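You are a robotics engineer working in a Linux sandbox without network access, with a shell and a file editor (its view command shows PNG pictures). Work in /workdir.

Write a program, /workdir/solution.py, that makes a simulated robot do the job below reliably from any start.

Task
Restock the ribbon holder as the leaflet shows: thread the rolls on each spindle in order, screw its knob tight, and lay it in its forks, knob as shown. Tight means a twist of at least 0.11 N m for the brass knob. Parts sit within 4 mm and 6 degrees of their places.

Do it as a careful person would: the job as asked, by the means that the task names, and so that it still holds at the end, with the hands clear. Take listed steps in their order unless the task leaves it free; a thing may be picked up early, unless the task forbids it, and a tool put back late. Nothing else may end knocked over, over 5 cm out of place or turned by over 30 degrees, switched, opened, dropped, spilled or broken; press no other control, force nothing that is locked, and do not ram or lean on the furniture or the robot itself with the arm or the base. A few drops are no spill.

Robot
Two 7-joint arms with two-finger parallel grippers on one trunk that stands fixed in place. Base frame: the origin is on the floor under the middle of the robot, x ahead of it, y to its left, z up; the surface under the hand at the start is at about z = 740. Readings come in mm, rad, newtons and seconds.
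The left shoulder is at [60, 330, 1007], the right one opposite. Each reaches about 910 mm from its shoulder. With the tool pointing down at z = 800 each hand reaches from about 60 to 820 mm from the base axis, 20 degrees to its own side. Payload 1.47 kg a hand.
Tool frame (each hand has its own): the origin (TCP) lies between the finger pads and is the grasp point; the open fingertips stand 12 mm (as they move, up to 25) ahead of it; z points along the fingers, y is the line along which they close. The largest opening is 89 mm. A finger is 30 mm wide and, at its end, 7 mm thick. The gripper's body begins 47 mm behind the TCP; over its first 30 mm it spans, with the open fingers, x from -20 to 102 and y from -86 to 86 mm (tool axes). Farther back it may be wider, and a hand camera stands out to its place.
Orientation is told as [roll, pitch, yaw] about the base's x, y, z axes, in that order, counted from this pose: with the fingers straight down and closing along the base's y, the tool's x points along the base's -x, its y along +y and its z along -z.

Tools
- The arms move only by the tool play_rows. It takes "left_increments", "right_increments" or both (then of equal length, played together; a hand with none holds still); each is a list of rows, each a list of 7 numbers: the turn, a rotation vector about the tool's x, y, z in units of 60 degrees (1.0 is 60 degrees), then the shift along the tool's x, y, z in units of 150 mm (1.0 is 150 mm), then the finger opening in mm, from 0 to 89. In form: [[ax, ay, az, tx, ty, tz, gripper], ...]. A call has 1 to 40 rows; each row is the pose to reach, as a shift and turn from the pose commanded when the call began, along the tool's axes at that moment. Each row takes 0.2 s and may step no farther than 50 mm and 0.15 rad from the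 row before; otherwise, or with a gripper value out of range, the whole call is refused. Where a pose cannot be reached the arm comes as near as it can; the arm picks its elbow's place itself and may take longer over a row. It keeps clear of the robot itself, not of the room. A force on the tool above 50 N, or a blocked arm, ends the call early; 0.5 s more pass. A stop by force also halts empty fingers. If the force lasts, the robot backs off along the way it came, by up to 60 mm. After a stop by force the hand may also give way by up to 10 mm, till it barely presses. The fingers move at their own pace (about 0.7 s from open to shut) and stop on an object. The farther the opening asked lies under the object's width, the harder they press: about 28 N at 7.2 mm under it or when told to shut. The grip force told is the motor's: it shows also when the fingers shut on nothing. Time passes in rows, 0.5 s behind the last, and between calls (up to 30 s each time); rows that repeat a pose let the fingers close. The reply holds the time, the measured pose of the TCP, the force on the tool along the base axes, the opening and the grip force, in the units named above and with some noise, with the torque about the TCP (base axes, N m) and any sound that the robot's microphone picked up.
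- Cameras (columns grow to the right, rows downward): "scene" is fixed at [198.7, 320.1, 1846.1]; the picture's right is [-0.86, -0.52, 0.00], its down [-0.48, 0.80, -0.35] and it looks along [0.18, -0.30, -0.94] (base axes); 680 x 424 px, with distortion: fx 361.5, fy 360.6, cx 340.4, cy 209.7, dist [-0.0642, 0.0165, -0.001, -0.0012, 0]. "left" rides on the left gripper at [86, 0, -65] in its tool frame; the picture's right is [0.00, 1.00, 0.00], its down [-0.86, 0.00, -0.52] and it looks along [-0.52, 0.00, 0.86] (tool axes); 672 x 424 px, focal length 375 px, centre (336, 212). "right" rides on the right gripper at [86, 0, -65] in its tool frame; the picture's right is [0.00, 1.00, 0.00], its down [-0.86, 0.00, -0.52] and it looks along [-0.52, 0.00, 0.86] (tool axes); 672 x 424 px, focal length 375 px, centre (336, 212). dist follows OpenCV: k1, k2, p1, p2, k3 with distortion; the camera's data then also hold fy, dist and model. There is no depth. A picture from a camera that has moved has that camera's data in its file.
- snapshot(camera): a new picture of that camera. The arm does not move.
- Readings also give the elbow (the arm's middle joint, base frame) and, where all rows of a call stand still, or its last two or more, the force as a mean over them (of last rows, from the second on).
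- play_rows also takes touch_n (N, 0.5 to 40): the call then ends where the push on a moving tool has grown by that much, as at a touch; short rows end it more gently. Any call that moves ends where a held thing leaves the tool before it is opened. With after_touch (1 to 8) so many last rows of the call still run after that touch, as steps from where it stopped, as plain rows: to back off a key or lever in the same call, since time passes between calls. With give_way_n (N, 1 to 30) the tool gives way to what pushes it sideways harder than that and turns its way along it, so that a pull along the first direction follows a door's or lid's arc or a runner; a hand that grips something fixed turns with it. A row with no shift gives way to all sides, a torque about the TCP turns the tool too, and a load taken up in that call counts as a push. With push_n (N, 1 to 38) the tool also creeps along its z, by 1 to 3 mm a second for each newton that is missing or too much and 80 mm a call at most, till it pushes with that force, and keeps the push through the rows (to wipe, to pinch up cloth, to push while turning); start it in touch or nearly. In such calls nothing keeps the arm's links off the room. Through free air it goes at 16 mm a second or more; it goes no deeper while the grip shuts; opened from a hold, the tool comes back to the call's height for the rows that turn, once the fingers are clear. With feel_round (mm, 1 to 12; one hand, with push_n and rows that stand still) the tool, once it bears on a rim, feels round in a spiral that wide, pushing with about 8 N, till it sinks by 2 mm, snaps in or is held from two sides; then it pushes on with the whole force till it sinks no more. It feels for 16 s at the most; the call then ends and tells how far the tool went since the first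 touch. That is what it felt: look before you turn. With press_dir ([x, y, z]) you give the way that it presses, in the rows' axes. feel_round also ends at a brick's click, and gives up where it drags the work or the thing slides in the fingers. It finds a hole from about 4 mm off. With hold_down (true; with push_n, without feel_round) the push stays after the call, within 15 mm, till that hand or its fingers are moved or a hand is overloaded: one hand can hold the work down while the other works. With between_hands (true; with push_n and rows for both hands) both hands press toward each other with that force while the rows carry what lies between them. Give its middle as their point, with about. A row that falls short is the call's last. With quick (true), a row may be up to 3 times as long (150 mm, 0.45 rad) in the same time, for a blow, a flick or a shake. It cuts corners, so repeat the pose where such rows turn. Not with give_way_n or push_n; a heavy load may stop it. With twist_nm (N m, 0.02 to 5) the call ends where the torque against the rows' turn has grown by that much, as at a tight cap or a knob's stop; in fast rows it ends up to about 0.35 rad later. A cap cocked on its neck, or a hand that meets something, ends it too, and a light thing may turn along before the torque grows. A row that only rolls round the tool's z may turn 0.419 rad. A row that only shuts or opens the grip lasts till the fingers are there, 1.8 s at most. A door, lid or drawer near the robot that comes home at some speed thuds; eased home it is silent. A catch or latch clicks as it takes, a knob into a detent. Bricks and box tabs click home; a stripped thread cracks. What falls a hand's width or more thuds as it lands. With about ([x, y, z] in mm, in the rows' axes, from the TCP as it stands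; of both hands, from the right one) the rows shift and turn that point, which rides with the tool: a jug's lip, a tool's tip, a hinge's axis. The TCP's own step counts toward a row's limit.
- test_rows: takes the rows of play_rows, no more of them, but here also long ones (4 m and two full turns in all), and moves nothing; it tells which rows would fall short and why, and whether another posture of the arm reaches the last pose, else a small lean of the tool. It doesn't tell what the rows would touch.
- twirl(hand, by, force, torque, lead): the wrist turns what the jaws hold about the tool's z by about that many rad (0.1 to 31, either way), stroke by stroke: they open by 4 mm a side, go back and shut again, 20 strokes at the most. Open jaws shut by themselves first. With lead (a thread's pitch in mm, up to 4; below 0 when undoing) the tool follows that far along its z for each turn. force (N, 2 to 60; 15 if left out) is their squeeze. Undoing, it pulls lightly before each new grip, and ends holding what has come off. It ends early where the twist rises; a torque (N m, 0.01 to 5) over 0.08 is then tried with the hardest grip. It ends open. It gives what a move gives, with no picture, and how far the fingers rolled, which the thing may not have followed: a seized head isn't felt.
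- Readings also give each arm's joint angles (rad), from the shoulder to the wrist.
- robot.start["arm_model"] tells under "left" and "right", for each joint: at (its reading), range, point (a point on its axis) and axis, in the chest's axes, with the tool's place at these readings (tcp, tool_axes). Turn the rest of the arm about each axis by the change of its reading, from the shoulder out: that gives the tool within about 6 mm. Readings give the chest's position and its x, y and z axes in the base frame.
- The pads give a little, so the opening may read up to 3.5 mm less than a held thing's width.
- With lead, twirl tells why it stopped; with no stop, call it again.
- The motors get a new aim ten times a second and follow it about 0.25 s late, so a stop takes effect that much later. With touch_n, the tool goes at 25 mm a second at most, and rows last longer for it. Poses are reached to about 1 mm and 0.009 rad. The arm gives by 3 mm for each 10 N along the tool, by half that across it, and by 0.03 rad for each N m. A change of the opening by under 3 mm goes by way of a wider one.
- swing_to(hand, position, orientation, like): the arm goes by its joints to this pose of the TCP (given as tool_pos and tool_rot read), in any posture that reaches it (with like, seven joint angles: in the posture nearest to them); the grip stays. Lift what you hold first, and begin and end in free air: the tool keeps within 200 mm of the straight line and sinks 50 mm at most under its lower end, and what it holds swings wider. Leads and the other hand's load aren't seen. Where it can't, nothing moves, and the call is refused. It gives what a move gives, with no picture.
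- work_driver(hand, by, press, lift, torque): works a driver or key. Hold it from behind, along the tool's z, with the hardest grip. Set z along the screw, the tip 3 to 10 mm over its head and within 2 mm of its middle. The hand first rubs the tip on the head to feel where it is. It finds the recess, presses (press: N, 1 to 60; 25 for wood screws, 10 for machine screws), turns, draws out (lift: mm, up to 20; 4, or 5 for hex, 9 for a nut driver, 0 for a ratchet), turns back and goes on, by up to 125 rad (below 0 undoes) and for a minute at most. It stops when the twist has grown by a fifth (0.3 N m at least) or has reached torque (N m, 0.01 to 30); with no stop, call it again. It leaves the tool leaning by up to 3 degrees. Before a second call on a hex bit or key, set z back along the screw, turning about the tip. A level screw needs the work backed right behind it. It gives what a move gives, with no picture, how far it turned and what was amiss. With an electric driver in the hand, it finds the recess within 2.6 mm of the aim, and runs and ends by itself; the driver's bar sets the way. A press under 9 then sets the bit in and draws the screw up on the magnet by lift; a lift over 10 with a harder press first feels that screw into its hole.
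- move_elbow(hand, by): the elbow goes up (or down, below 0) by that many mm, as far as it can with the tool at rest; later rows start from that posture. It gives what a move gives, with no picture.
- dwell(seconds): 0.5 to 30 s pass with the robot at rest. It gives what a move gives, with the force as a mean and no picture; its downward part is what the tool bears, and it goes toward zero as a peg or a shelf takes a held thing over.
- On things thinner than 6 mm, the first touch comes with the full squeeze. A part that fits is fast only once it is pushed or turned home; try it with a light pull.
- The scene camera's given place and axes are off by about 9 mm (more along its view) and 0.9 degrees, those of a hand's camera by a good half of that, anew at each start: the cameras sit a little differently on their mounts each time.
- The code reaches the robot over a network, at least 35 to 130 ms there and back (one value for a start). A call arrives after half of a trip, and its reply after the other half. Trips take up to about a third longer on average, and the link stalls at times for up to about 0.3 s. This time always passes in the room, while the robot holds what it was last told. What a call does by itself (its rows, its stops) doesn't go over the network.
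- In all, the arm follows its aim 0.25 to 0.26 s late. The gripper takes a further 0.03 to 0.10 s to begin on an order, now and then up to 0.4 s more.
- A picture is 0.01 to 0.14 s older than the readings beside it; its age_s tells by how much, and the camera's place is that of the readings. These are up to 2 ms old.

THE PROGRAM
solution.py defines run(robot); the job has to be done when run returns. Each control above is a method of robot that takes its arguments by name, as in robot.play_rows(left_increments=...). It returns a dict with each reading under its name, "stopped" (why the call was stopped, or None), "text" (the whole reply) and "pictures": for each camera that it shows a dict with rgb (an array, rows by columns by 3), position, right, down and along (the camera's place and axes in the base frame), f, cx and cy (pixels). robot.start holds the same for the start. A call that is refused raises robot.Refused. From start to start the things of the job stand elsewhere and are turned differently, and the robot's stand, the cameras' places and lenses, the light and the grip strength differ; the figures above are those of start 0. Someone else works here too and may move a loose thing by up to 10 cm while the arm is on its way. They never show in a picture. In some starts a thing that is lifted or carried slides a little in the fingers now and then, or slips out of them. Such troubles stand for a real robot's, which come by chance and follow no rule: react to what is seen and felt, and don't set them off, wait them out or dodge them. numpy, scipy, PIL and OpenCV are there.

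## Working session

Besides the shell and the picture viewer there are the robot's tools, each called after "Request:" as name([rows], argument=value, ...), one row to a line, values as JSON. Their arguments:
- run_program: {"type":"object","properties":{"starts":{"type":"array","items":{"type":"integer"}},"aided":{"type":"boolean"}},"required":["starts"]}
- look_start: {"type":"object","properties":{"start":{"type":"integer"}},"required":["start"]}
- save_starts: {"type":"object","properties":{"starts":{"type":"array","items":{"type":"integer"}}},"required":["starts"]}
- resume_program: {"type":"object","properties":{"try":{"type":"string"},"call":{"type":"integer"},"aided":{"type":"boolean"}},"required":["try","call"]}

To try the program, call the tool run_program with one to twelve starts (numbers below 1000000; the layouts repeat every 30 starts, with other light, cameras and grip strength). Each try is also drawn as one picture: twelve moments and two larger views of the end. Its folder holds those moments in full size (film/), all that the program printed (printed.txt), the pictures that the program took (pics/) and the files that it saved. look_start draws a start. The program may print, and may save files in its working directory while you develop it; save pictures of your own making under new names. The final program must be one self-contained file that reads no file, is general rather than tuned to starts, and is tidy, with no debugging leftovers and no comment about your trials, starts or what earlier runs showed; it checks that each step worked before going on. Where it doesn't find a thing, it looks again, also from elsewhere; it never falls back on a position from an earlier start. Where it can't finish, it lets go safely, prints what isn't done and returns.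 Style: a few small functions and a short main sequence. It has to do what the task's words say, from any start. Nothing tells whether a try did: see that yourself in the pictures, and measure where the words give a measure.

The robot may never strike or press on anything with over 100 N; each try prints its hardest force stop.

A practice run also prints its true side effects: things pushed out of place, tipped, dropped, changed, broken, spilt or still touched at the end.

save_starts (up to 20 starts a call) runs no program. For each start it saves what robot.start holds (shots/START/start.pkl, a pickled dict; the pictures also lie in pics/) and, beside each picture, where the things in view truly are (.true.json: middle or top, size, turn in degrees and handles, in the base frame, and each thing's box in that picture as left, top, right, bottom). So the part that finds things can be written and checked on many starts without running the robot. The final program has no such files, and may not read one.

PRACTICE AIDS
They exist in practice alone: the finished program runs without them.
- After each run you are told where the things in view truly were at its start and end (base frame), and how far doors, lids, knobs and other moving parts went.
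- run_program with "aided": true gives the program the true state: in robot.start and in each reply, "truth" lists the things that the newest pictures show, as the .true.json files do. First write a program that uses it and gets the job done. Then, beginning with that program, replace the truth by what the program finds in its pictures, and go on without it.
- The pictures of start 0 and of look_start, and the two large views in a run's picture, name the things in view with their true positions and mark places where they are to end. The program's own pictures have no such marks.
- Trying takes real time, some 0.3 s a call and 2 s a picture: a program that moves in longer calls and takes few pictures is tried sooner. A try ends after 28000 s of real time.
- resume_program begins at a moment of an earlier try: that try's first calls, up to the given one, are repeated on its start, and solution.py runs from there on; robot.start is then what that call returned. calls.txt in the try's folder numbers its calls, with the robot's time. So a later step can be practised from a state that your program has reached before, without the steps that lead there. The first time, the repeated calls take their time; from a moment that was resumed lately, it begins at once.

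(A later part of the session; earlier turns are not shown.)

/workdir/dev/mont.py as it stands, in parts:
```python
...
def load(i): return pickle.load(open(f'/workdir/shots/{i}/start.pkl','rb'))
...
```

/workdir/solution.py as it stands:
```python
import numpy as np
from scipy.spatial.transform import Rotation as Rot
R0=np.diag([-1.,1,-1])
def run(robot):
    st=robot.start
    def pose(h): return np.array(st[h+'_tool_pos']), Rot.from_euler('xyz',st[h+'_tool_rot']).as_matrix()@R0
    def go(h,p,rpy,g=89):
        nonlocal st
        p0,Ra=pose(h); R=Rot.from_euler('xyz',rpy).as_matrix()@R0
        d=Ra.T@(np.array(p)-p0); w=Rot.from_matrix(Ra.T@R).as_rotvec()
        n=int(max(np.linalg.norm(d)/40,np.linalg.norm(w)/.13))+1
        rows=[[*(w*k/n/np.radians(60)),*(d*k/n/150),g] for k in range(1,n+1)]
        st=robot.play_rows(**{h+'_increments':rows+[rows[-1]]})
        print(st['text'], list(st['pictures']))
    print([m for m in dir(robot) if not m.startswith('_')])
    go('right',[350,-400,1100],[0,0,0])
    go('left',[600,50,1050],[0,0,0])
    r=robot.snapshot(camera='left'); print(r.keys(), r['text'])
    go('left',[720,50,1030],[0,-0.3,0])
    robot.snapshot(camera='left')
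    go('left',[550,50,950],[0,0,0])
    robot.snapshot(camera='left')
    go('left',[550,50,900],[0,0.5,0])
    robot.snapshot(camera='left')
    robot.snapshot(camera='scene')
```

View /workdir/dev/m1.png

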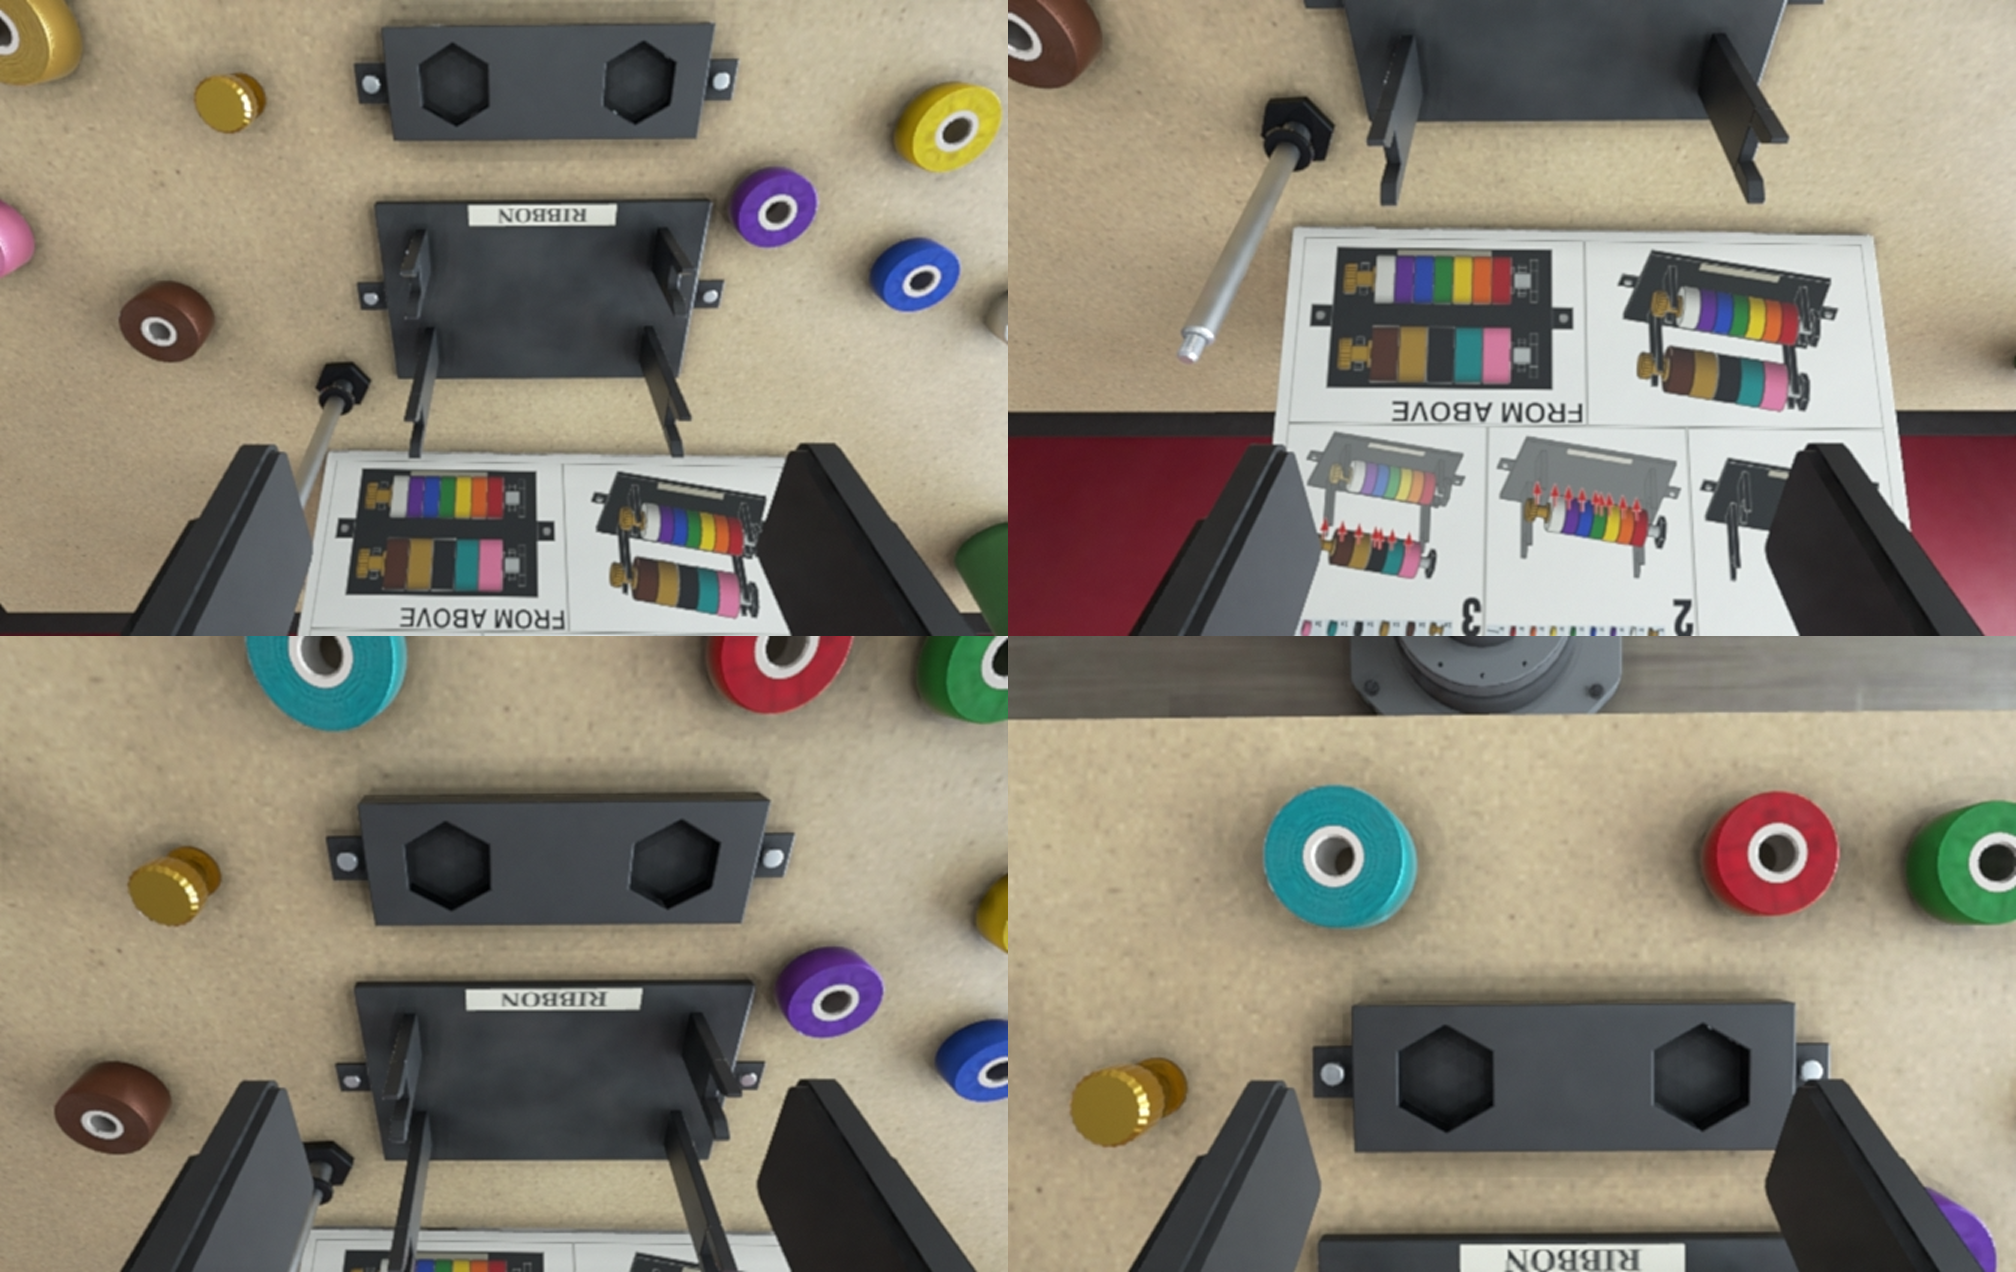

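View /workdir/runs/004_start3/film.png

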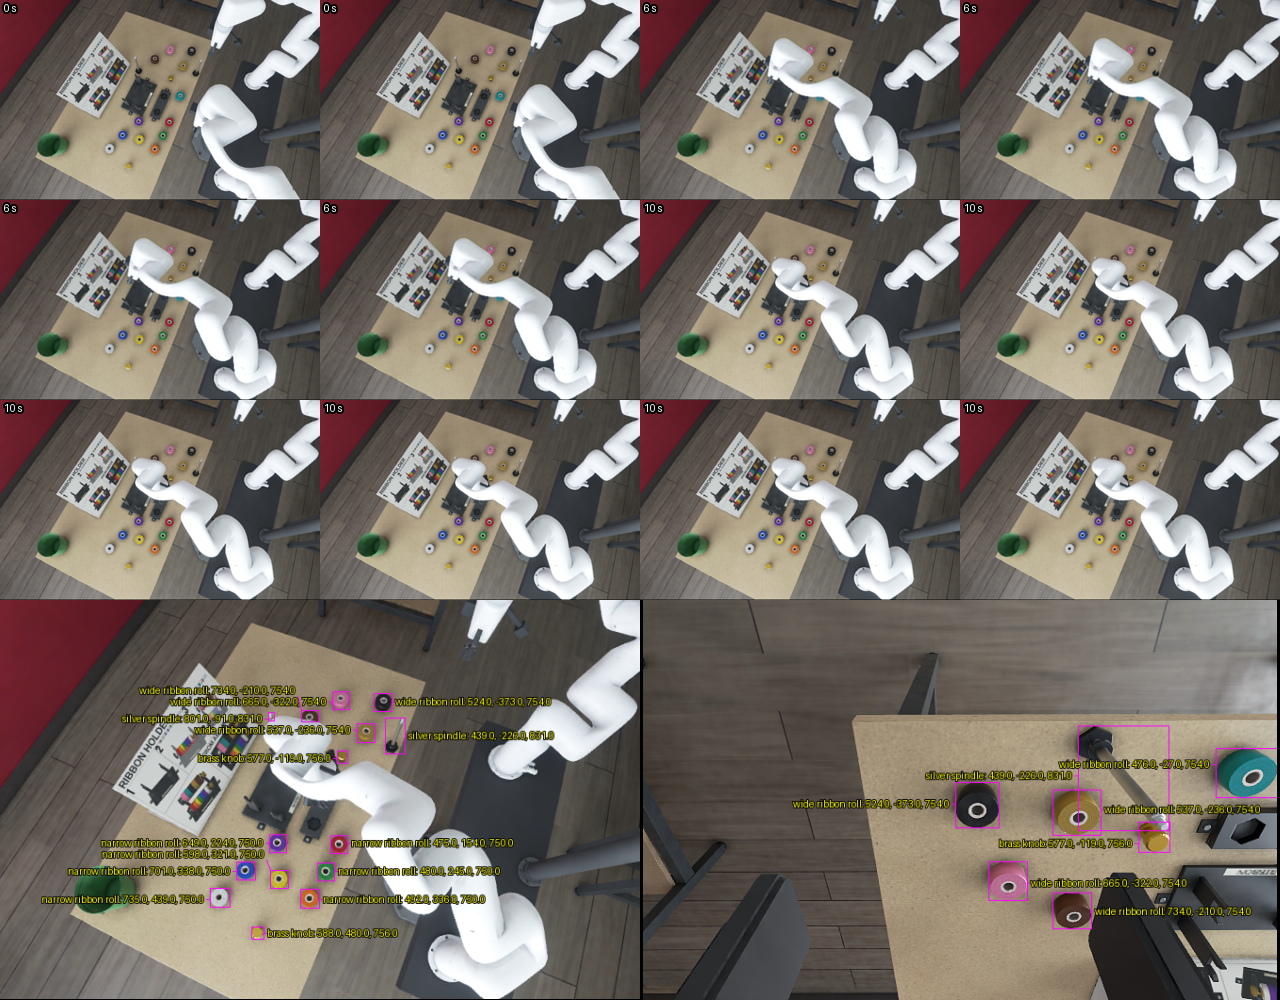

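```bash
cd /workdir; python3 - <<'E'
from dev.mont import *
for i in range(0,40,3):
    s=load(i)
    for c in ['left','right']:
        p=s['pictures'][c]; tp=np.array(s[c+'_tool_pos'])
        print(i,c,p['f'],p['cx'],p['cy'],p.get('dist'),p['rgb'].shape,(np.array(p['position'])-tp).round(1),p['along'],p['right'])
E
cat > dev/base.py <<'E'
import numpy as np, pickle, time
from scipy.spatial.transform import Rotation as Rot
R0=np.diag([-1.,1,-1])
def tool(yaw,tilt=0):
    "yaw deg; tilt>0: camera side goes up"
    return Rot.from_euler('z',yaw,degrees=True).as_matrix()@Rot.from_euler('y',tilt,degrees=True).as_matrix()@R0
class D:
    def __init__(s,robot):
        s.r=robot; s.st=robot.start; s.g={h:89 for h in ('left','right')}; s.shots=[]
    def pose(s,h): return np.array(s.st[h+'_tool_pos']), Rot.from_euler('xyz',s.st[h+'_tool_rot']).as_matrix()@R0
    def show(s,h,tag=''):
        st=s.st
        print(tag,'t',st['t'],h,st[h+'_tool_pos'],st[h+'_tool_rot'],'F',st[h+'_force'],'T',st[h+'_wrist_torque'],'gap',st[h+'_finger_gap'],st[h+'_finger_force'],'q',st[h+'_joint angles'],'stop',st['stopped'])
        for l in st['text'].split('\n'):
            if not l.startswith(('t:','left_','right_','chest','left joints','right joints')): print('    >',l)
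    def go(s,h,p=None,R=None,g=None,step=40,tag='',hold=1,**kw):
        p0,Ra=s.pose(h)
        if p is None: p=p0
        if R is None: R=Ra
        if g is not None: s.g[h]=g
        d=Ra.T@(np.array(p)-p0); w=Rot.from_matrix(Ra.T@R).as_rotvec()
        n=int(max(np.linalg.norm(d)/step,np.linalg.norm(w)/.13))+1
        rows=[[*(w*k/n/np.radians(60)),*(d*k/n/150),s.g[h]] for k in range(1,n+1)]
        s.st=s.r.play_rows(**{h+'_increments':rows+[rows[-1]]*hold},**kw)
        s.show(h,tag); return s.st
    def swing(s,h,p,R,**kw):
        s.st=s.r.swing_to(hand=h,position=[float(v) for v in p],orientation=Rot.from_matrix(R@R0.T).as_euler('xyz').tolist(),**kw); s.show(h,'swing')
    def snap(s,c):
        r=s.r.snapshot(camera=c); s.shots.append(dict(cam=c,pic=r['pictures'][c],st={k:v for k,v in s.st.items() if k not in('pictures','truth')},truth=r.get('truth')))
        pickle.dump(s.shots,open('shots.pkl','wb')); return r
E
cat > dev/t1.py <<'E'
def run(robot):
    d=D(robot)
    d.go('left',[400,300,1100],tool(90))
    d.go('right',[400,-350,1100],tool(-90))
    d.go('right',[400,-350,1100],tool(-180))
    # right looks at the left gripper
    d.go('left',[450,250,1000],tool(0))
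    d.go('right',[450,-50,1050],tool(-90))
    d.go('right',[450,50,1050],tool(-90,100))
    d.snap('right')
    d.go('left',[450,250,1000],tool(90)); d.snap('right')
    d.go('left',g=30,hold=4); d.snap('right')
    d.go('left',[450,250,1000],tool(0)); d.snap('right')
    d.go('left',g=60,hold=4); d.snap('right')
    d.go('left',[400,400,1100],tool(90),g=89)
    d.go('right',[439,-350,1050],tool(-90,100))
    d.go('right',[439,-400,860],tool(-90,90)); d.snap('right')
    d.go('right',[439,-300,840],tool(-90,90)); d.snap('right')
    d.go('right',[439,-350,1050],tool(-90,70))
    d.go('right',[577,-220,1000],tool(-90,70))
    d.go('right',[577,-170,830],tool(-90,70)); d.snap('right')
    d.go('right',[690,-150,850],tool(-90,85)); d.snap('right')
    d.go('right',[690,-100,850],tool(-90,85)); d.snap('right')
    d.go('right',[690,-150,1000],tool(-90,70))
E
cat dev/base.py dev/t1.py > solution.py
```

```text
0 left 374.7 336.0 212.0 None (424, 672, 3) [-87.3   0.2  64.2] [ 5.164e-01 -4.000e-04 -8.563e-01] [ 7.e-04  1.e+00 -1.e-04]
0 right 374.7 336.0 212.0 None (424, 672, 3) [-86.3  -0.5  64.8] [ 0.5163 -0.0011 -0.8565] [ 9.e-04  1.e+00 -7.e-04]
3 left 374.7 336.0 212.0 None (424, 672, 3) [-87.2   0.5  64.2] [ 5.170e-01  1.000e-04 -8.559e-01] [4.e-04 1.e+00 3.e-04]
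3 right 374.7 336.0 212.0 None (424, 672, 3) [-86.2  -0.2  64.9] [ 5.174e-01 -1.000e-04 -8.557e-01] [ 1.e-04  1.e+00 -1.e-04]
6 left 374.7 336.0 212.0 None (424, 672, 3) [-86.7   0.7  64.1] [ 0.5165 -0.0009 -0.8563] [ 1.4e-03  1.0e+00 -2.0e-04]
6 right 374.7 336.0 212.0 None (424, 672, 3) [-86.7  -0.2  64.9] [ 0.518  -0.0016 -0.8554] [ 2.3e-03  1.0e+00 -5.0e-04]
9 left 374.7 336.0 212.0 None (424, 672, 3) [-87.   -0.1  64.3] [ 5.172e-01 -3.000e-04 -8.559e-01] [9.e-04 1.e+00 1.e-04]
9 right 374.7 336.0 212.0 None (424, 672, 3) [-86.2  -0.2  64.9] [ 5.167e-01 -4.000e-04 -8.562e-01] [ 5.e-04  1.e+00 -1.e-04]
12 left 374.7 336.0 212.0 None (424, 672, 3) [-86.1  -0.7  64.1] [ 5.199e-01  1.000e-04 -8.542e-01] [1.e-04 1.e+00 2.e-04]
12 right 374.7 336.0 212.0 None (424, 672, 3) [-86.5   0.2  64.7] [ 0.518  -0.0009 -0.8554] [ 8.e-04  1.e+00 -6.e-04]
15 left 374.7 336.0 212.0 None (424, 672, 3) [-85.4   0.3  64.4] [ 5.178e-01  3.000e-04 -8.555e-01] [3.e-04 1.e+00 5.e-04]
15 right 374.7 336.0 212.0 None (424, 672, 3) [-86.6   0.3  64.6] [ 5.183e-01  2.000e-04 -8.552e-01] [6.e-04 1.e+00 5.e-04]
18 left 374.7 336.0 212.0 None (424, 672, 3) [-86.9   0.6  64.2] [ 5.173e-01  2.000e-04 -8.558e-01] [-2.e-04  1.e+00  2.e-04]
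18 right 374.7 336.0 212.0 None (424, 672, 3) [-86.4  -0.3  64.7] [ 5.175e-01  2.000e-04 -8.557e-01] [-1.e-04  1.e+00  1.e-04]
21 left 374.7 336.0 212.0 None (424, 672, 3) [-85.4  -0.6  64.3] [ 0.518  -0.0012 -0.8555] [-1.0e-04  1.0e+00 -1.5e-03]
21 right 374.7 336.0 212.0 None (424, 672, 3) [-86.5   0.2  64.9] [ 5.183e-01 -8.000e-04 -8.552e-01] [-4.0e-04  1.0e+00 -1.2e-03]
24 left 374.7 336.0 212.0 None (424, 672, 3) [-86.8   1.   64.6] [ 0.5174 -0.0014 -0.8558] [ 1.2e-03  1.0e+00 -8.0e-04]
24 right 374.7 336.0 212.0 None (424, 672, 3) [-86.3  -0.2  64.8] [ 0.5173 -0.001  -0.8559] [ 1.1e-03  1.0e+00 -6.0e-04]
27 left 374.7 336.0 212.0 None (424, 672, 3) [-85.4   1.   64.1] [ 0.5161  0.0011 -0.8566] [-1.0e-04  1.0e+00  1.2e-03]
27 right 374.7 336.0 212.0 None (424, 672, 3) [-86.4   0.   64.8] [ 0.5166  0.0011 -0.8562] [-0.      1.      0.0013]
30 left 374.7 336.0 212.0 None (424, 672, 3) [-85.7   0.   64.2] [ 0.5162 -0.001  -0.8564] [ 1.8e-03  1.0e+00 -1.0e-04]
30 right 374.7 336.0 212.0 None (424, 672, 3) [-86.6   0.4  64.8] [ 0.517  -0.0017 -0.856 ] [ 2.5e-03  1.0e+00 -4.0e-04]
33 left 374.7 336.0 212.0 None (424, 672, 3) [-86.1  -0.6  64.3] [ 5.181e-01 -4.000e-04 -8.554e-01] [-2.e-04  1.e+00 -6.e-04]
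33 right 374.7 336.0 212.0 None (424, 672, 3) [-86.    0.   64.9] [ 0.5173 -0.0009 -0.8558] [ 2.e-04  1.e+00 -8.e-04]
36 left 374.7 336.0 212.0 None (424, 672, 3) [-86.   -1.2  64.1] [ 5.182e-01  7.000e-04 -8.552e-01] [8.0e-04 1.0e+00 1.3e-03]
36 right 374.7 336.0 212.0 None (424, 672, 3) [-86.1   0.   64.8] [ 5.183e-01  6.000e-04 -8.552e-01] [9.0e-04 1.0e+00 1.2e-03]
39 left 374.7 336.0 212.0 None (424, 672, 3) [-85.9   0.4  64. ] [ 5.185e-01 -2.000e-04 -8.551e-01] [-6.e-04  1.e+00 -6.e-04]
39 right 374.7 336.0 212.0 None (424, 672, 3) [-86.5   0.   65. ] [ 5.174e-01 -3.000e-04 -8.557e-01] [-0.e+00  1.e+00 -4.e-04]
```

Request:
run_program(starts=[3])

```text
start 3: the program ran to its end; ended at 52 s after 30 calls; force stops 0; side effects: none; picture: runs/005_start3/film.png
truly, at the start (base frame, mm): silver spindle middle [801.0, -91.0, 831.0], turned 124.0 degrees; narrow ribbon roll middle [475.0, 154.0, 750.0], turned -78.0 degrees; narrow ribbon roll middle [492.0, 336.0, 750.0], turned -84.0 degrees; narrow ribbon roll middle [598.0, 321.0, 750.0], turned 102.0 degrees; narrow ribbon roll middle [480.0, 245.0, 750.0], turned -103.0 degrees; narrow ribbon roll middle [701.0, 338.0, 750.0], turned 60.0 degrees; narrow ribbon roll middle [649.0, 224.0, 750.0], turned -75.0 degrees; narrow ribbon roll middle [735.0, 439.0, 750.0], turned -84.0 degrees; silver spindle middle [439.0, -226.0, 831.0], turned -82.0 degrees; wide ribbon roll middle [665.0, -322.0, 754.0], turned -150.0 degrees; wide ribbon roll middle [476.0, -27.0, 754.0], turned 39.0 degrees; wide ribbon roll middle [524.0, -373.0, 754.0], turned -81.0 degrees; wide ribbon roll middle [537.0, -236.0, 754.0], turned 5.0 degrees; wide ribbon roll middle [734.0, -210.0, 754.0],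 turned 146.0 degrees; brass knob middle [588.0, 480.0, 756.0], turned -16.0 degrees; brass knob middle [577.0, -119.0, 756.0], turned -174.0 degrees
truly, at the end (base frame, mm): silver spindle middle [801.0, -91.0, 831.0], turned 124.0 degrees; narrow ribbon roll middle [475.0, 154.0, 750.0], turned -78.0 degrees; narrow ribbon roll middle [492.0, 336.0, 750.0], turned -84.0 degrees; narrow ribbon roll middle [598.0, 321.0, 750.0], turned 102.0 degrees; narrow ribbon roll middle [480.0, 245.0, 750.0], turned -103.0 degrees; narrow ribbon roll middle [701.0, 338.0, 750.0], turned 60.0 degrees; narrow ribbon roll middle [649.0, 224.0, 750.0], turned -75.0 degrees; narrow ribbon roll middle [735.0, 439.0, 750.0], turned -84.0 degrees; silver spindle middle [439.0, -226.0, 831.0], turned -82.0 degrees; wide ribbon roll middle [665.0, -322.0, 754.0], turned -150.0 degrees; wide ribbon roll middle [476.0, -27.0, 754.0], turned 39.0 degrees; wide ribbon roll middle [524.0, -373.0, 754.0], turned -81.0 degrees; wide ribbon roll middle [537.0, -236.0, 754.0], turned 5.0 degrees; wide ribbon roll middle [734.0, -210.0, 754.0], turned 146.0 degrees; brass knob middle [588.0, 480.0, 756.0], turned -16.0 degrees; brass knob middle [577.0, -119.0, 756.0], turned -174.0 degrees
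2.0, 1.569, -2.496] stop None
 t 24.3 left [449.5, 249.6, 999.1] [0.0, 0.004, 1.571] F [0.9, -0.1, -0.7] T [0.02, 0.02, -0.01] gap 88.8 0.0 q [0.735, -0.297, -0.48, 2.217, -0.143, 1.194, -1.244] stop None
 t 26.6 left [449.4, 249.6, 999.1] [0.0, 0.004, 1.569] F [0.2, 0.1, -0.7] T [-0.02, 0.0, 0.03] gap 29.4 0.1 q [0.735, -0.297, -0.48, 2.217, -0.143, 1.194, -1.246] stop None
 t 30.0 left [450.3, 250.7, 1000.7] [0.002, 0.002, 0.002] F [0.6, 0.1, -0.3] T [-0.03, -0.01, 0.02] gap 29.4 0.1 q [0.974, -0.342, -0.686, 2.204, -0.229, 1.216, -2.742] stop None
 t 32.1 left [450.2, 250.7, 1000.6] [0.002, 0.002, 0.002] F [0.9, -0.1, 0.6] T [0.01, 0.0, -0.02] gap 59.5 0.2 q [0.972, -0.342, -0.686, 2.204, -0.229, 1.216, -2.742] stop None
 t 35.6 left [399.4, 400.0, 1099.4] [-0.002, 0.004, 1.566] F [0.1, 0.4, 0.5] T [0.03, 0.0, -0.01] gap 88.8 0.0 q [0.504, -0.527, -0.518, 2.075, -0.248, 1.534, -1.52] stop None
 t 38.4 right [441.4, -350.8, 1047.2] [3.14, 1.391, 1.569] F [0.2, 0.3, -0.1] T [-0.02, 0.01, -0.04] gap 89.0 0.0 q [0.129, 0.531, -0.939, 2.044, 1.309, 2.482, -2.604] stop None
 t 40.2 right [438.0, -398.4, 860.5] [-1.092, 1.566, -2.657] F [-0.1, 0.3, 0.0] T [0.01, -0.04, 0.0] gap 89.0 0.1 q [-0.059, 0.967, -0.813, 1.84, 1.208, 2.356, -2.978] stop None
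 t 41.7 right [438.7, -299.1, 840.1] [2.419, 1.565, 0.848] F [0.4, -0.2, -0.3] T [0.01, 0.01, -0.04] gap 89.0 0.0 q [0.159, 0.885, -0.77, 2.075, 1.332, 2.215, -2.993] stop None
 t 43.8 right [441.0, -350.8, 1050.0] [0.003, 1.222, -1.575] F [0.5, 0.0, -0.6] T [0.03, 0.04, -0.03] gap 89.0 0.1 q [0.59, 0.178, -1.288, 2.053, 1.011, 1.988, -2.409] stop None
 t 45.7 right [575.5, -219.1, 997.6] [-0.002, 1.22, -1.568] F [-0.6, 0.6, 0.7] T [0.02, 0.0, 0.0] gap 89.0 0.0 q [0.583, 0.543, -1.004, 1.845, 1.447, 1.888, -2.316] stop None
 t 47.5 right [575.9, -169.9, 832.3] [0.0, 1.222, -1.571] F [0.6, -0.7, -0.4] T [0.03, 0.02, 0.0] gap 89.0 0.0 q [0.555, 0.833, -0.815, 1.894, 1.646, 1.785, -2.56] stop None
 t 49.0 right [690.2, -152.6, 850.7] [-0.019, 1.48, -1.59] F [0.1, 0.1, 0.0] T [0.02, 0.04, 0.02] gap 89.0 0.0 q [0.257, 1.145, -0.607, 1.306, 1.883, 1.909, -2.323] stop None
 t 50.3 right [690.7, -100.3, 850.1] [-0.003, 1.48, -1.574] F [-0.1, 0.3, 0.5] T [-0.02, -0.03, -0.02] gap 89.0 0.1 q [0.326, 1.121, -0.562, 1.328, 1.906, 1.82, -2.32] stop None
 t 52.2 right [690.3, -149.3, 998.0] [-0.009, 1.225, -1.581] F [0.6, 0.5, 0.7] T [0.03, -0.03, 0.01] gap 89.0 0.1 q [0.415, 0.819, -0.787, 1.363, 1.672, 1.81, -2.073] stop None
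```

```bash
cd /workdir; ls runs/005_start3 runs/005_start3/pics; cat > dev/grid.py <<'E'
import cv2,sys,numpy as np
def grid(ims,out,cols=3,s=1.0):
    ims=[cv2.imread(i) if isinstance(i,str) else i for i in ims]
    h,w=ims[0].shape[:2]
    ims=[cv2.resize(i,(int(w*s),int(h*s)),interpolation=cv2.INTER_CUBIC if s>=1 else cv2.INTER_AREA) for i in ims]
    while len(ims)%cols: ims.append(ims[0]*0)
    cv2.imwrite(out,np.vstack([np.hstack(ims[k:k+cols]) for k in range(0,len(ims),cols)]))
if __name__=='__main__': grid(sys.argv[3:],'/workdir/dev/m.png',int(sys.argv[1]),float(sys.argv[2]))
E
python3 dev/grid.py 3 1 $(ls runs/005_start3/pics/*right.png | tail -n +2)
```

```text
runs/005_start3:
calls.txt
film
film.png
pics
printed.txt
shots.pkl
solution.py

runs/005_start3/pics:
000_left.json
000_left.png
000_right.json
000_right.png
000_scene.json
000_scene.png
010_right.json
010_right.png
012_right.json
012_right.png
015_right.json
015_right.png
017_right.json
017_right.png
020_right.json
020_right.png
025_right.json
025_right.png
027_right.json
027_right.png
032_right.json
032_right.png
035_right.json
035_right.png
037_right.json
037_right.png
```

View /workdir/dev/m.png

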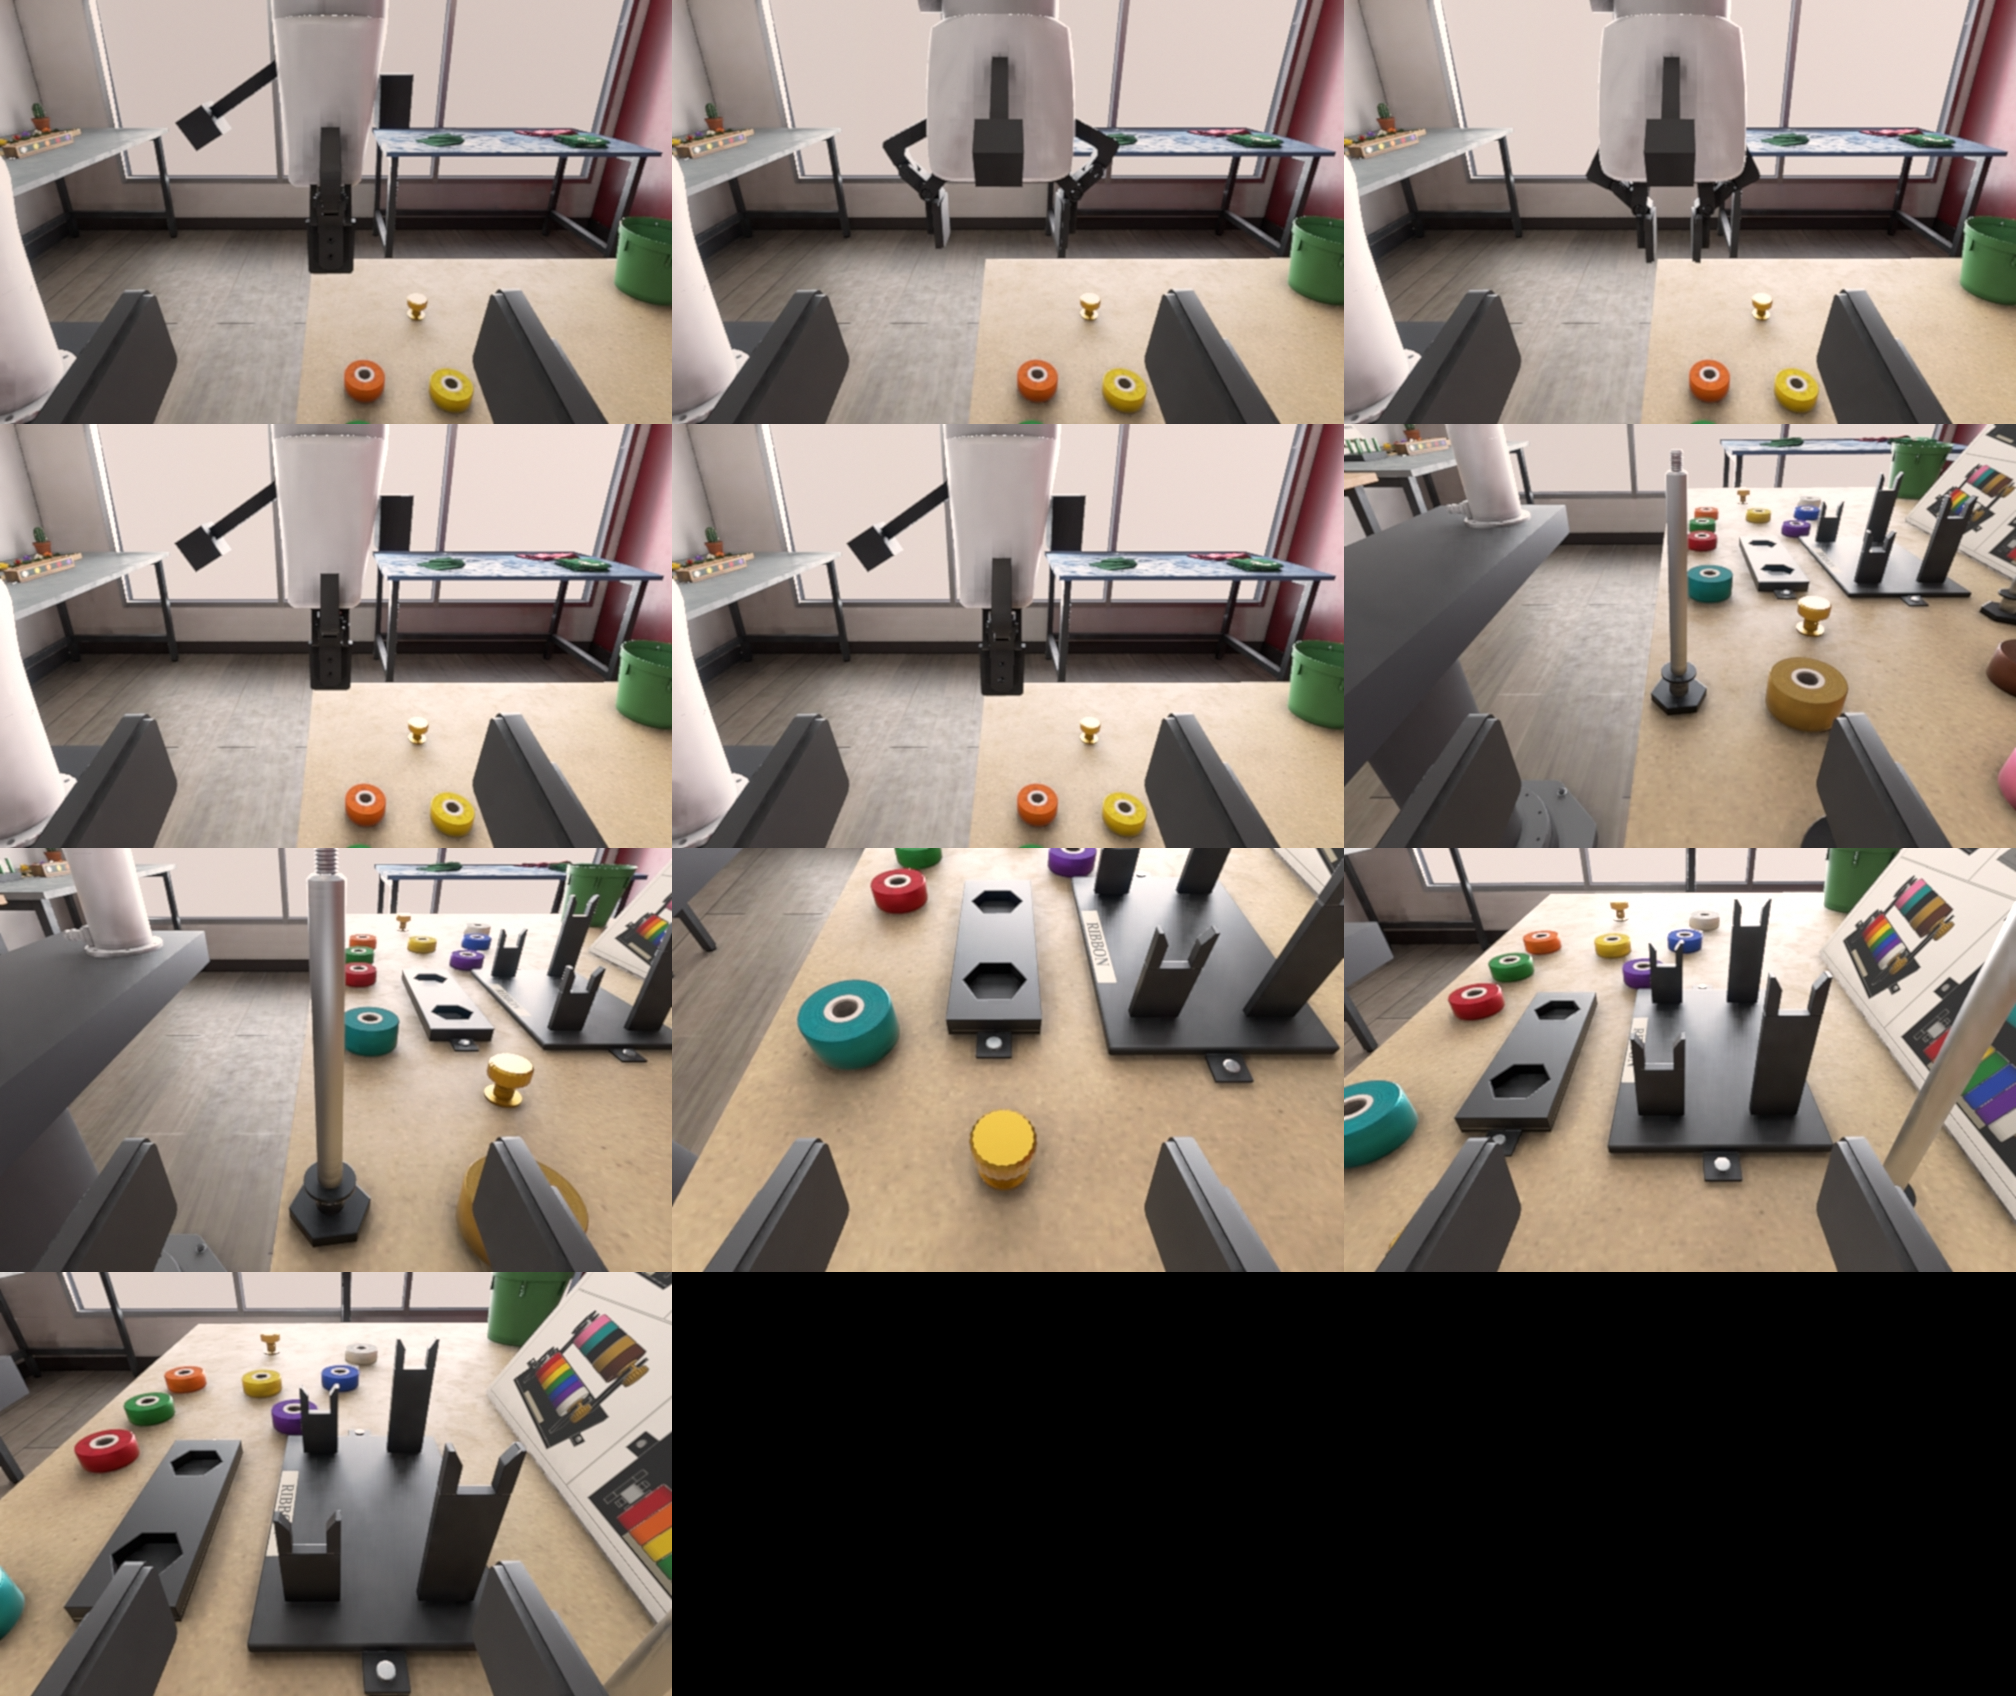

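```bash
cd /workdir; cat > dev/geo.py <<'E'
import numpy as np,cv2,json,glob,pickle
from scipy.spatial.transform import Rotation as Rot
from scipy.optimize import least_squares
from scipy.ndimage import map_coordinates
def loadpic(f):
    j=json.load(open(f[:-4]+'.json')); j['rgb']=cv2.imread(f)[:,:,::-1]; return j
class Cam:
    def __init__(s,p,x=np.zeros(6)):
        R=np.array([p['right'],p['down'],p['along']]).T; u,_,v=np.linalg.svd(R); R=u@v
        s.p=np.array(p['position'])+R@x[:3]; s.R=R@Rot.from_rotvec(x[3:]).as_matrix(); s.f=p['f']; s.c=np.array([p['cx'],p['cy']])-.5; s.im=p['rgb']
    def proj(s,P):
        q=(np.asarray(P,float)-s.p)@s.R; return q[...,:2]/q[...,2:]*s.f+s.c
    def ray(s,uv):
        d=(np.asarray(uv,float)-s.c)/s.f; return np.concatenate([d,np.ones(d.shape[:-1]+(1,))],-1)@s.R.T
    def hit(s,uv,z,ax=2):
        d=s.ray(uv); return s.p+d*((z-s.p[ax])/d[...,ax])[...,None]
    def samp(s,P):
        uv=s.proj(P).astype(np.float32); return cv2.remap(s.im,uv[...,0],uv[...,1],cv2.INTER_CUBIC)
    def rect(s,o,a,b,ra,rb,k=4,gridmm=10):
        A=np.arange(ra[0],ra[1],1/k);B=np.arange(rb[1],rb[0],-1/k)
        P=np.array(o)+A[None,:,None]*np.array(a)+B[:,None,None]*np.array(b)
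        im=np.ascontiguousarray(s.samp(P)[:,:,::-1])
        if gridmm:
            im=(255*(im/255)**.7).astype(np.uint8); ov=im.copy()
            for v in np.arange(np.ceil(ra[0]/gridmm)*gridmm,ra[1],gridmm):
                x=int(round((v-ra[0])*k)); cv2.line(ov,(x,0),(x,9999),(0,255,0)); cv2.putText(im,str(int(v)),(x+1,10),0,.35,(0,0,255)); cv2.putText(ov,str(int(v)),(x+1,10),0,.35,(0,0,255))
            for v in np.arange(np.ceil(rb[0]/gridmm)*gridmm,rb[1],gridmm):
                y=int(round((rb[1]-v)*k)); cv2.line(ov,(0,y),(9999,y),(0,255,0)); cv2.putText(im,str(int(v)),(0,y-1),0,.35,(0,0,255)); cv2.putText(ov,str(int(v)),(0,y-1),0,.35,(0,0,255))
            im=cv2.addWeighted(im,.75,ov,.25,0)
        return im
def ringfit(cam,c,r=12.0):
    c=np.array(c,float); th=np.linspace(0,2*np.pi,48,endpoint=False); U=np.c_[np.cos(th),np.sin(th),0*th]
    best=None
    rr=np.array([r-6,r-2,r+2.5])
    g=np.arange(-12,12.1,1.); C=c+np.stack(np.meshgrid(g,g,[0]),-1).reshape(-1,3)
    S=[cam.samp(C[:,None]+U[None]*q).min(-1).astype(float).mean(1) for q in rr]
    c=C[np.argmax(2*S[1]-S[0]-S[2])]
    for it in range(3):
        rs=np.arange(r-2,r+2.5,.1); I=cam.samp(c+U[:,None]*rs[None,:,None]).min(-1).astype(float)
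        I=cv2.GaussianBlur(I,(0,1),4); G=-np.gradient(I,axis=1); e=rs[G.argmax(1)]
        x=least_squares(lambda x:x[0]*U[:,0]+x[1]*U[:,1]+x[2]-e,[0,0,r],loss='soft_l1',f_scale=.2)
        c[:2]+=x.x[:2]
    return c,x.x[2],np.std(x.fun),G.max(1).mean()
E
cat > dev/cal1.py <<'E'
from geo import *
th=json.load(open('/workdir/shots/3/pics/000_scene.true.json'))['things']
rolls=[np.array([*t['centre'][:2],t['foot_top_z'][1]]) for t in th if 'roll' in t['name']]
X={}
for h in ['left','right']:
    fs=sorted(glob.glob(f'/workdir/runs/00[45]_start3/pics/*{h}.png')); obs=[]
    for f in fs:
        p=loadpic(f); cam=Cam(p)
        for i,r in enumerate(rolls):
            uv=cam.proj(r)
            if (r-cam.p)@cam.R[:,2]>0 and 25<uv[0]<645 and 25<uv[1]<290 and (cam.p[2]-r[2])/np.linalg.norm(cam.p-r)>.45:
                c,rad,sd,g=ringfit(cam,r)
                if sd<.5 and g>1.5: obs.append((p,i,cam.proj(c),rad,r[2]))
    def res(x): return np.concatenate([Cam(p,x[:6]).proj(rolls[i]+[*x[6+2*i:8+2*i],0])-uv for p,i,uv,_,_ in obs]+[x[6:]*.5])
    s=least_squares(res,np.zeros(6+2*len(rolls)),loss='soft_l1',f_scale=.3,x_scale=[1,1,1,.003,.003,.003]+[1]*2*len(rolls))
    print(h,len(obs),s.x[:3].round(2),np.degrees(s.x[3:6]).round(2),np.median(abs(s.fun)),abs(s.fun).max(),s.x[6:].round(1),[(o[4],round(o[3],1)) for o in obs][:12]); X[h]=s.x[:6]
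pickle.dump(X,open('/workdir/dev/cal3.pkl','wb'))
P='/workdir/runs/005_start3/pics/'
c=lambda n:Cam(loadpic(P+n+'_right.png'),X['right'])
a=[c('025').rect([439,-226,0],[1,0,0],[0,0,1],(-30,30),(730,930),5),c('027').rect([439,-226,0],[1,0,0],[0,0,1],(-30,30),(730,930),5),
   c('012').rect([449.5,249.6,999.1],[1,0,0],[0,0,1],(-100,100),(-30,220),4),c('010').rect([449.5,249.6,999.1],[1,0,0],[0,0,1],(-120,80),(-30,220),4)]
cv2.imwrite('/workdir/dev/m.png',np.hstack(a))
E
cd dev; python3 cal1.py; head -12 ../runs/005_start3/printed.txt
```

```text
left 21 [-5.18  0.9   2.76] [ 0.08 -0.6   0.29] 0.061563694797368326 0.26128530890605645 [ 0.2  0.2  0.4 -0.1 -0.2 -0.2 -0.1  0.3 -0.3 -0.3  0.2  0.2  0.   0.
  0.   0.   0.1 -0.3 -0.  -0.  -0.2 -0.2 -0.1  0.5] [(np.float64(760.0), np.float64(12.7)), (np.float64(760.0), np.float64(12.6)), (np.float64(760.0), np.float64(12.6)), (np.float64(760.0), np.float64(12.5)), (np.float64(760.0), np.float64(12.7)), (np.float64(768.0), np.float64(12.5)), (np.float64(768.0), np.float64(12.3)), (np.float64(760.0), np.float64(12.4)), (np.float64(760.0), np.float64(12.6)), (np.float64(760.0), np.float64(12.5)), (np.float64(768.0), np.float64(12.5)), (np.float64(760.0), np.float64(12.6))]
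right 8 [ 2.83 -0.18  3.06] [-0.63  0.14  0.2 ] 0.0017479710039680013 0.032416387824199026 [-0.   0.   0.  -0.  -0.  -0.   0.   0.   0.  -0.  -0.   0.   0.  -0.
  0.  -0.  -0.  -0.   0.1  0.  -0.  -0.   0.   0. ] [(np.float64(768.0), np.float64(12.7)), (np.float64(768.0), np.float64(12.7)), (np.float64(768.0), np.float64(12.3)), (np.float64(768.0), np.float64(12.7)), (np.float64(768.0), np.float64(12.7)), (np.float64(768.0), np.float64(12.3)), (np.float64(768.0), np.float64(12.6)), (np.float64(768.0), np.float64(12.9))]
 t 3.4 left [399.2, 300.0, 1100.2] [0.0, 0.004, 1.567] F [0.2, 0.4, -1.0] T [-0.01, 0.01, -0.02] gap 88.8 0.0 q [0.59, -0.501, -0.37, 2.093, -0.173, 1.52, -1.306] stop None
 t 7.0 right [399.6, -351.0, 1100.6] [0.002, 0.005, -1.573] F [0.0, 0.4, 1.0] T [-0.01, 0.02, -0.01] gap 89.0 0.0 q [0.813, -0.609, -0.611, 2.084, -0.332, 1.573, -1.279] stop None
 t 10.4 right [400.2, -349.2, 1099.2] [0.003, -0.004, -3.138] F [1.2, 0.4, 0.5] T [0.01, -0.03, 0.0] gap 89.0 0.0 q [0.433, -0.496, -0.36, 2.093, -0.171, 1.522, 0.12] stop None
 t 13.8 left [451.3, 250.8, 999.3] [0.007, 0.0, 0.004] F [0.5, -0.4, -0.8] T [-0.02, -0.02, 0.03] gap 88.8 0.2 q [0.956, -0.333, -0.672, 2.208, -0.227, 1.21, -2.742] stop None
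 t 17.2 right [450.4, -49.4, 1050.0] [0.0, -0.005, -1.571] F [0.2, 0.2, 0.1] T [-0.02, 0.01, 0.02] gap 89.0 0.1 q [0.846, 0.007, -0.223, 1.794, -0.003, 1.344, -0.946] stop None
 t 20.8 right [450.4, 49.2, 1051.6] [3.11, 1.396, 1.534] F [0.2, -0.8, 0.6] T [0.01, 0.04, 0.0] gap 89.0 0.2 q [0.909, 0.166, -0.579, 2.335, 2.0, 1.569, -2.496] stop None
 t 24.3 left [449.5, 249.6, 999.1] [0.0, 0.004, 1.571] F [0.9, -0.1, -0.7] T [0.02, 0.02, -0.01] gap 88.8 0.0 q [0.735, -0.297, -0.48, 2.217, -0.143, 1.194, -1.244] stop None
 t 26.6 left [449.4, 249.6, 999.1] [0.0, 0.004, 1.569] F [0.2, 0.1, -0.7] T [-0.02, 0.0, 0.03] gap 29.4 0.1 q [0.735, -0.297, -0.48, 2.217, -0.143, 1.194, -1.246] stop None
 t 30.0 left [450.3, 250.7, 1000.7] [0.002, 0.002, 0.002] F [0.6, 0.1, -0.3] T [-0.03, -0.01, 0.02] gap 29.4 0.1 q [0.974, -0.342, -0.686, 2.204, -0.229, 1.216, -2.742] stop None
 t 32.1 left [450.2, 250.7, 1000.6] [0.002, 0.002, 0.002] F [0.9, -0.1, 0.6] T [0.01, 0.0, -0.02] gap 59.5 0.2 q [0.972, -0.342, -0.686, 2.204, -0.229, 1.216, -2.742] stop None
 t 35.6 left [399.4, 400.0, 1099.4] [-0.002, 0.004, 1.566] F [0.1, 0.4, 0.5] T [0.03, 0.0, -0.01] gap 88.8 0.0 q [0.504, -0.527, -0.518, 2.075, -0.248, 1.534, -1.52] stop None
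 t 38.4 right [441.4, -350.8, 1047.2] [3.14, 1.391, 1.569] F [0.2, 0.3, -0.1] T [-0.02, 0.01, -0.04] gap 89.0 0.0 q [0.129, 0.531, -0.939, 2.044, 1.309, 2.482, -2.604] stop None
```

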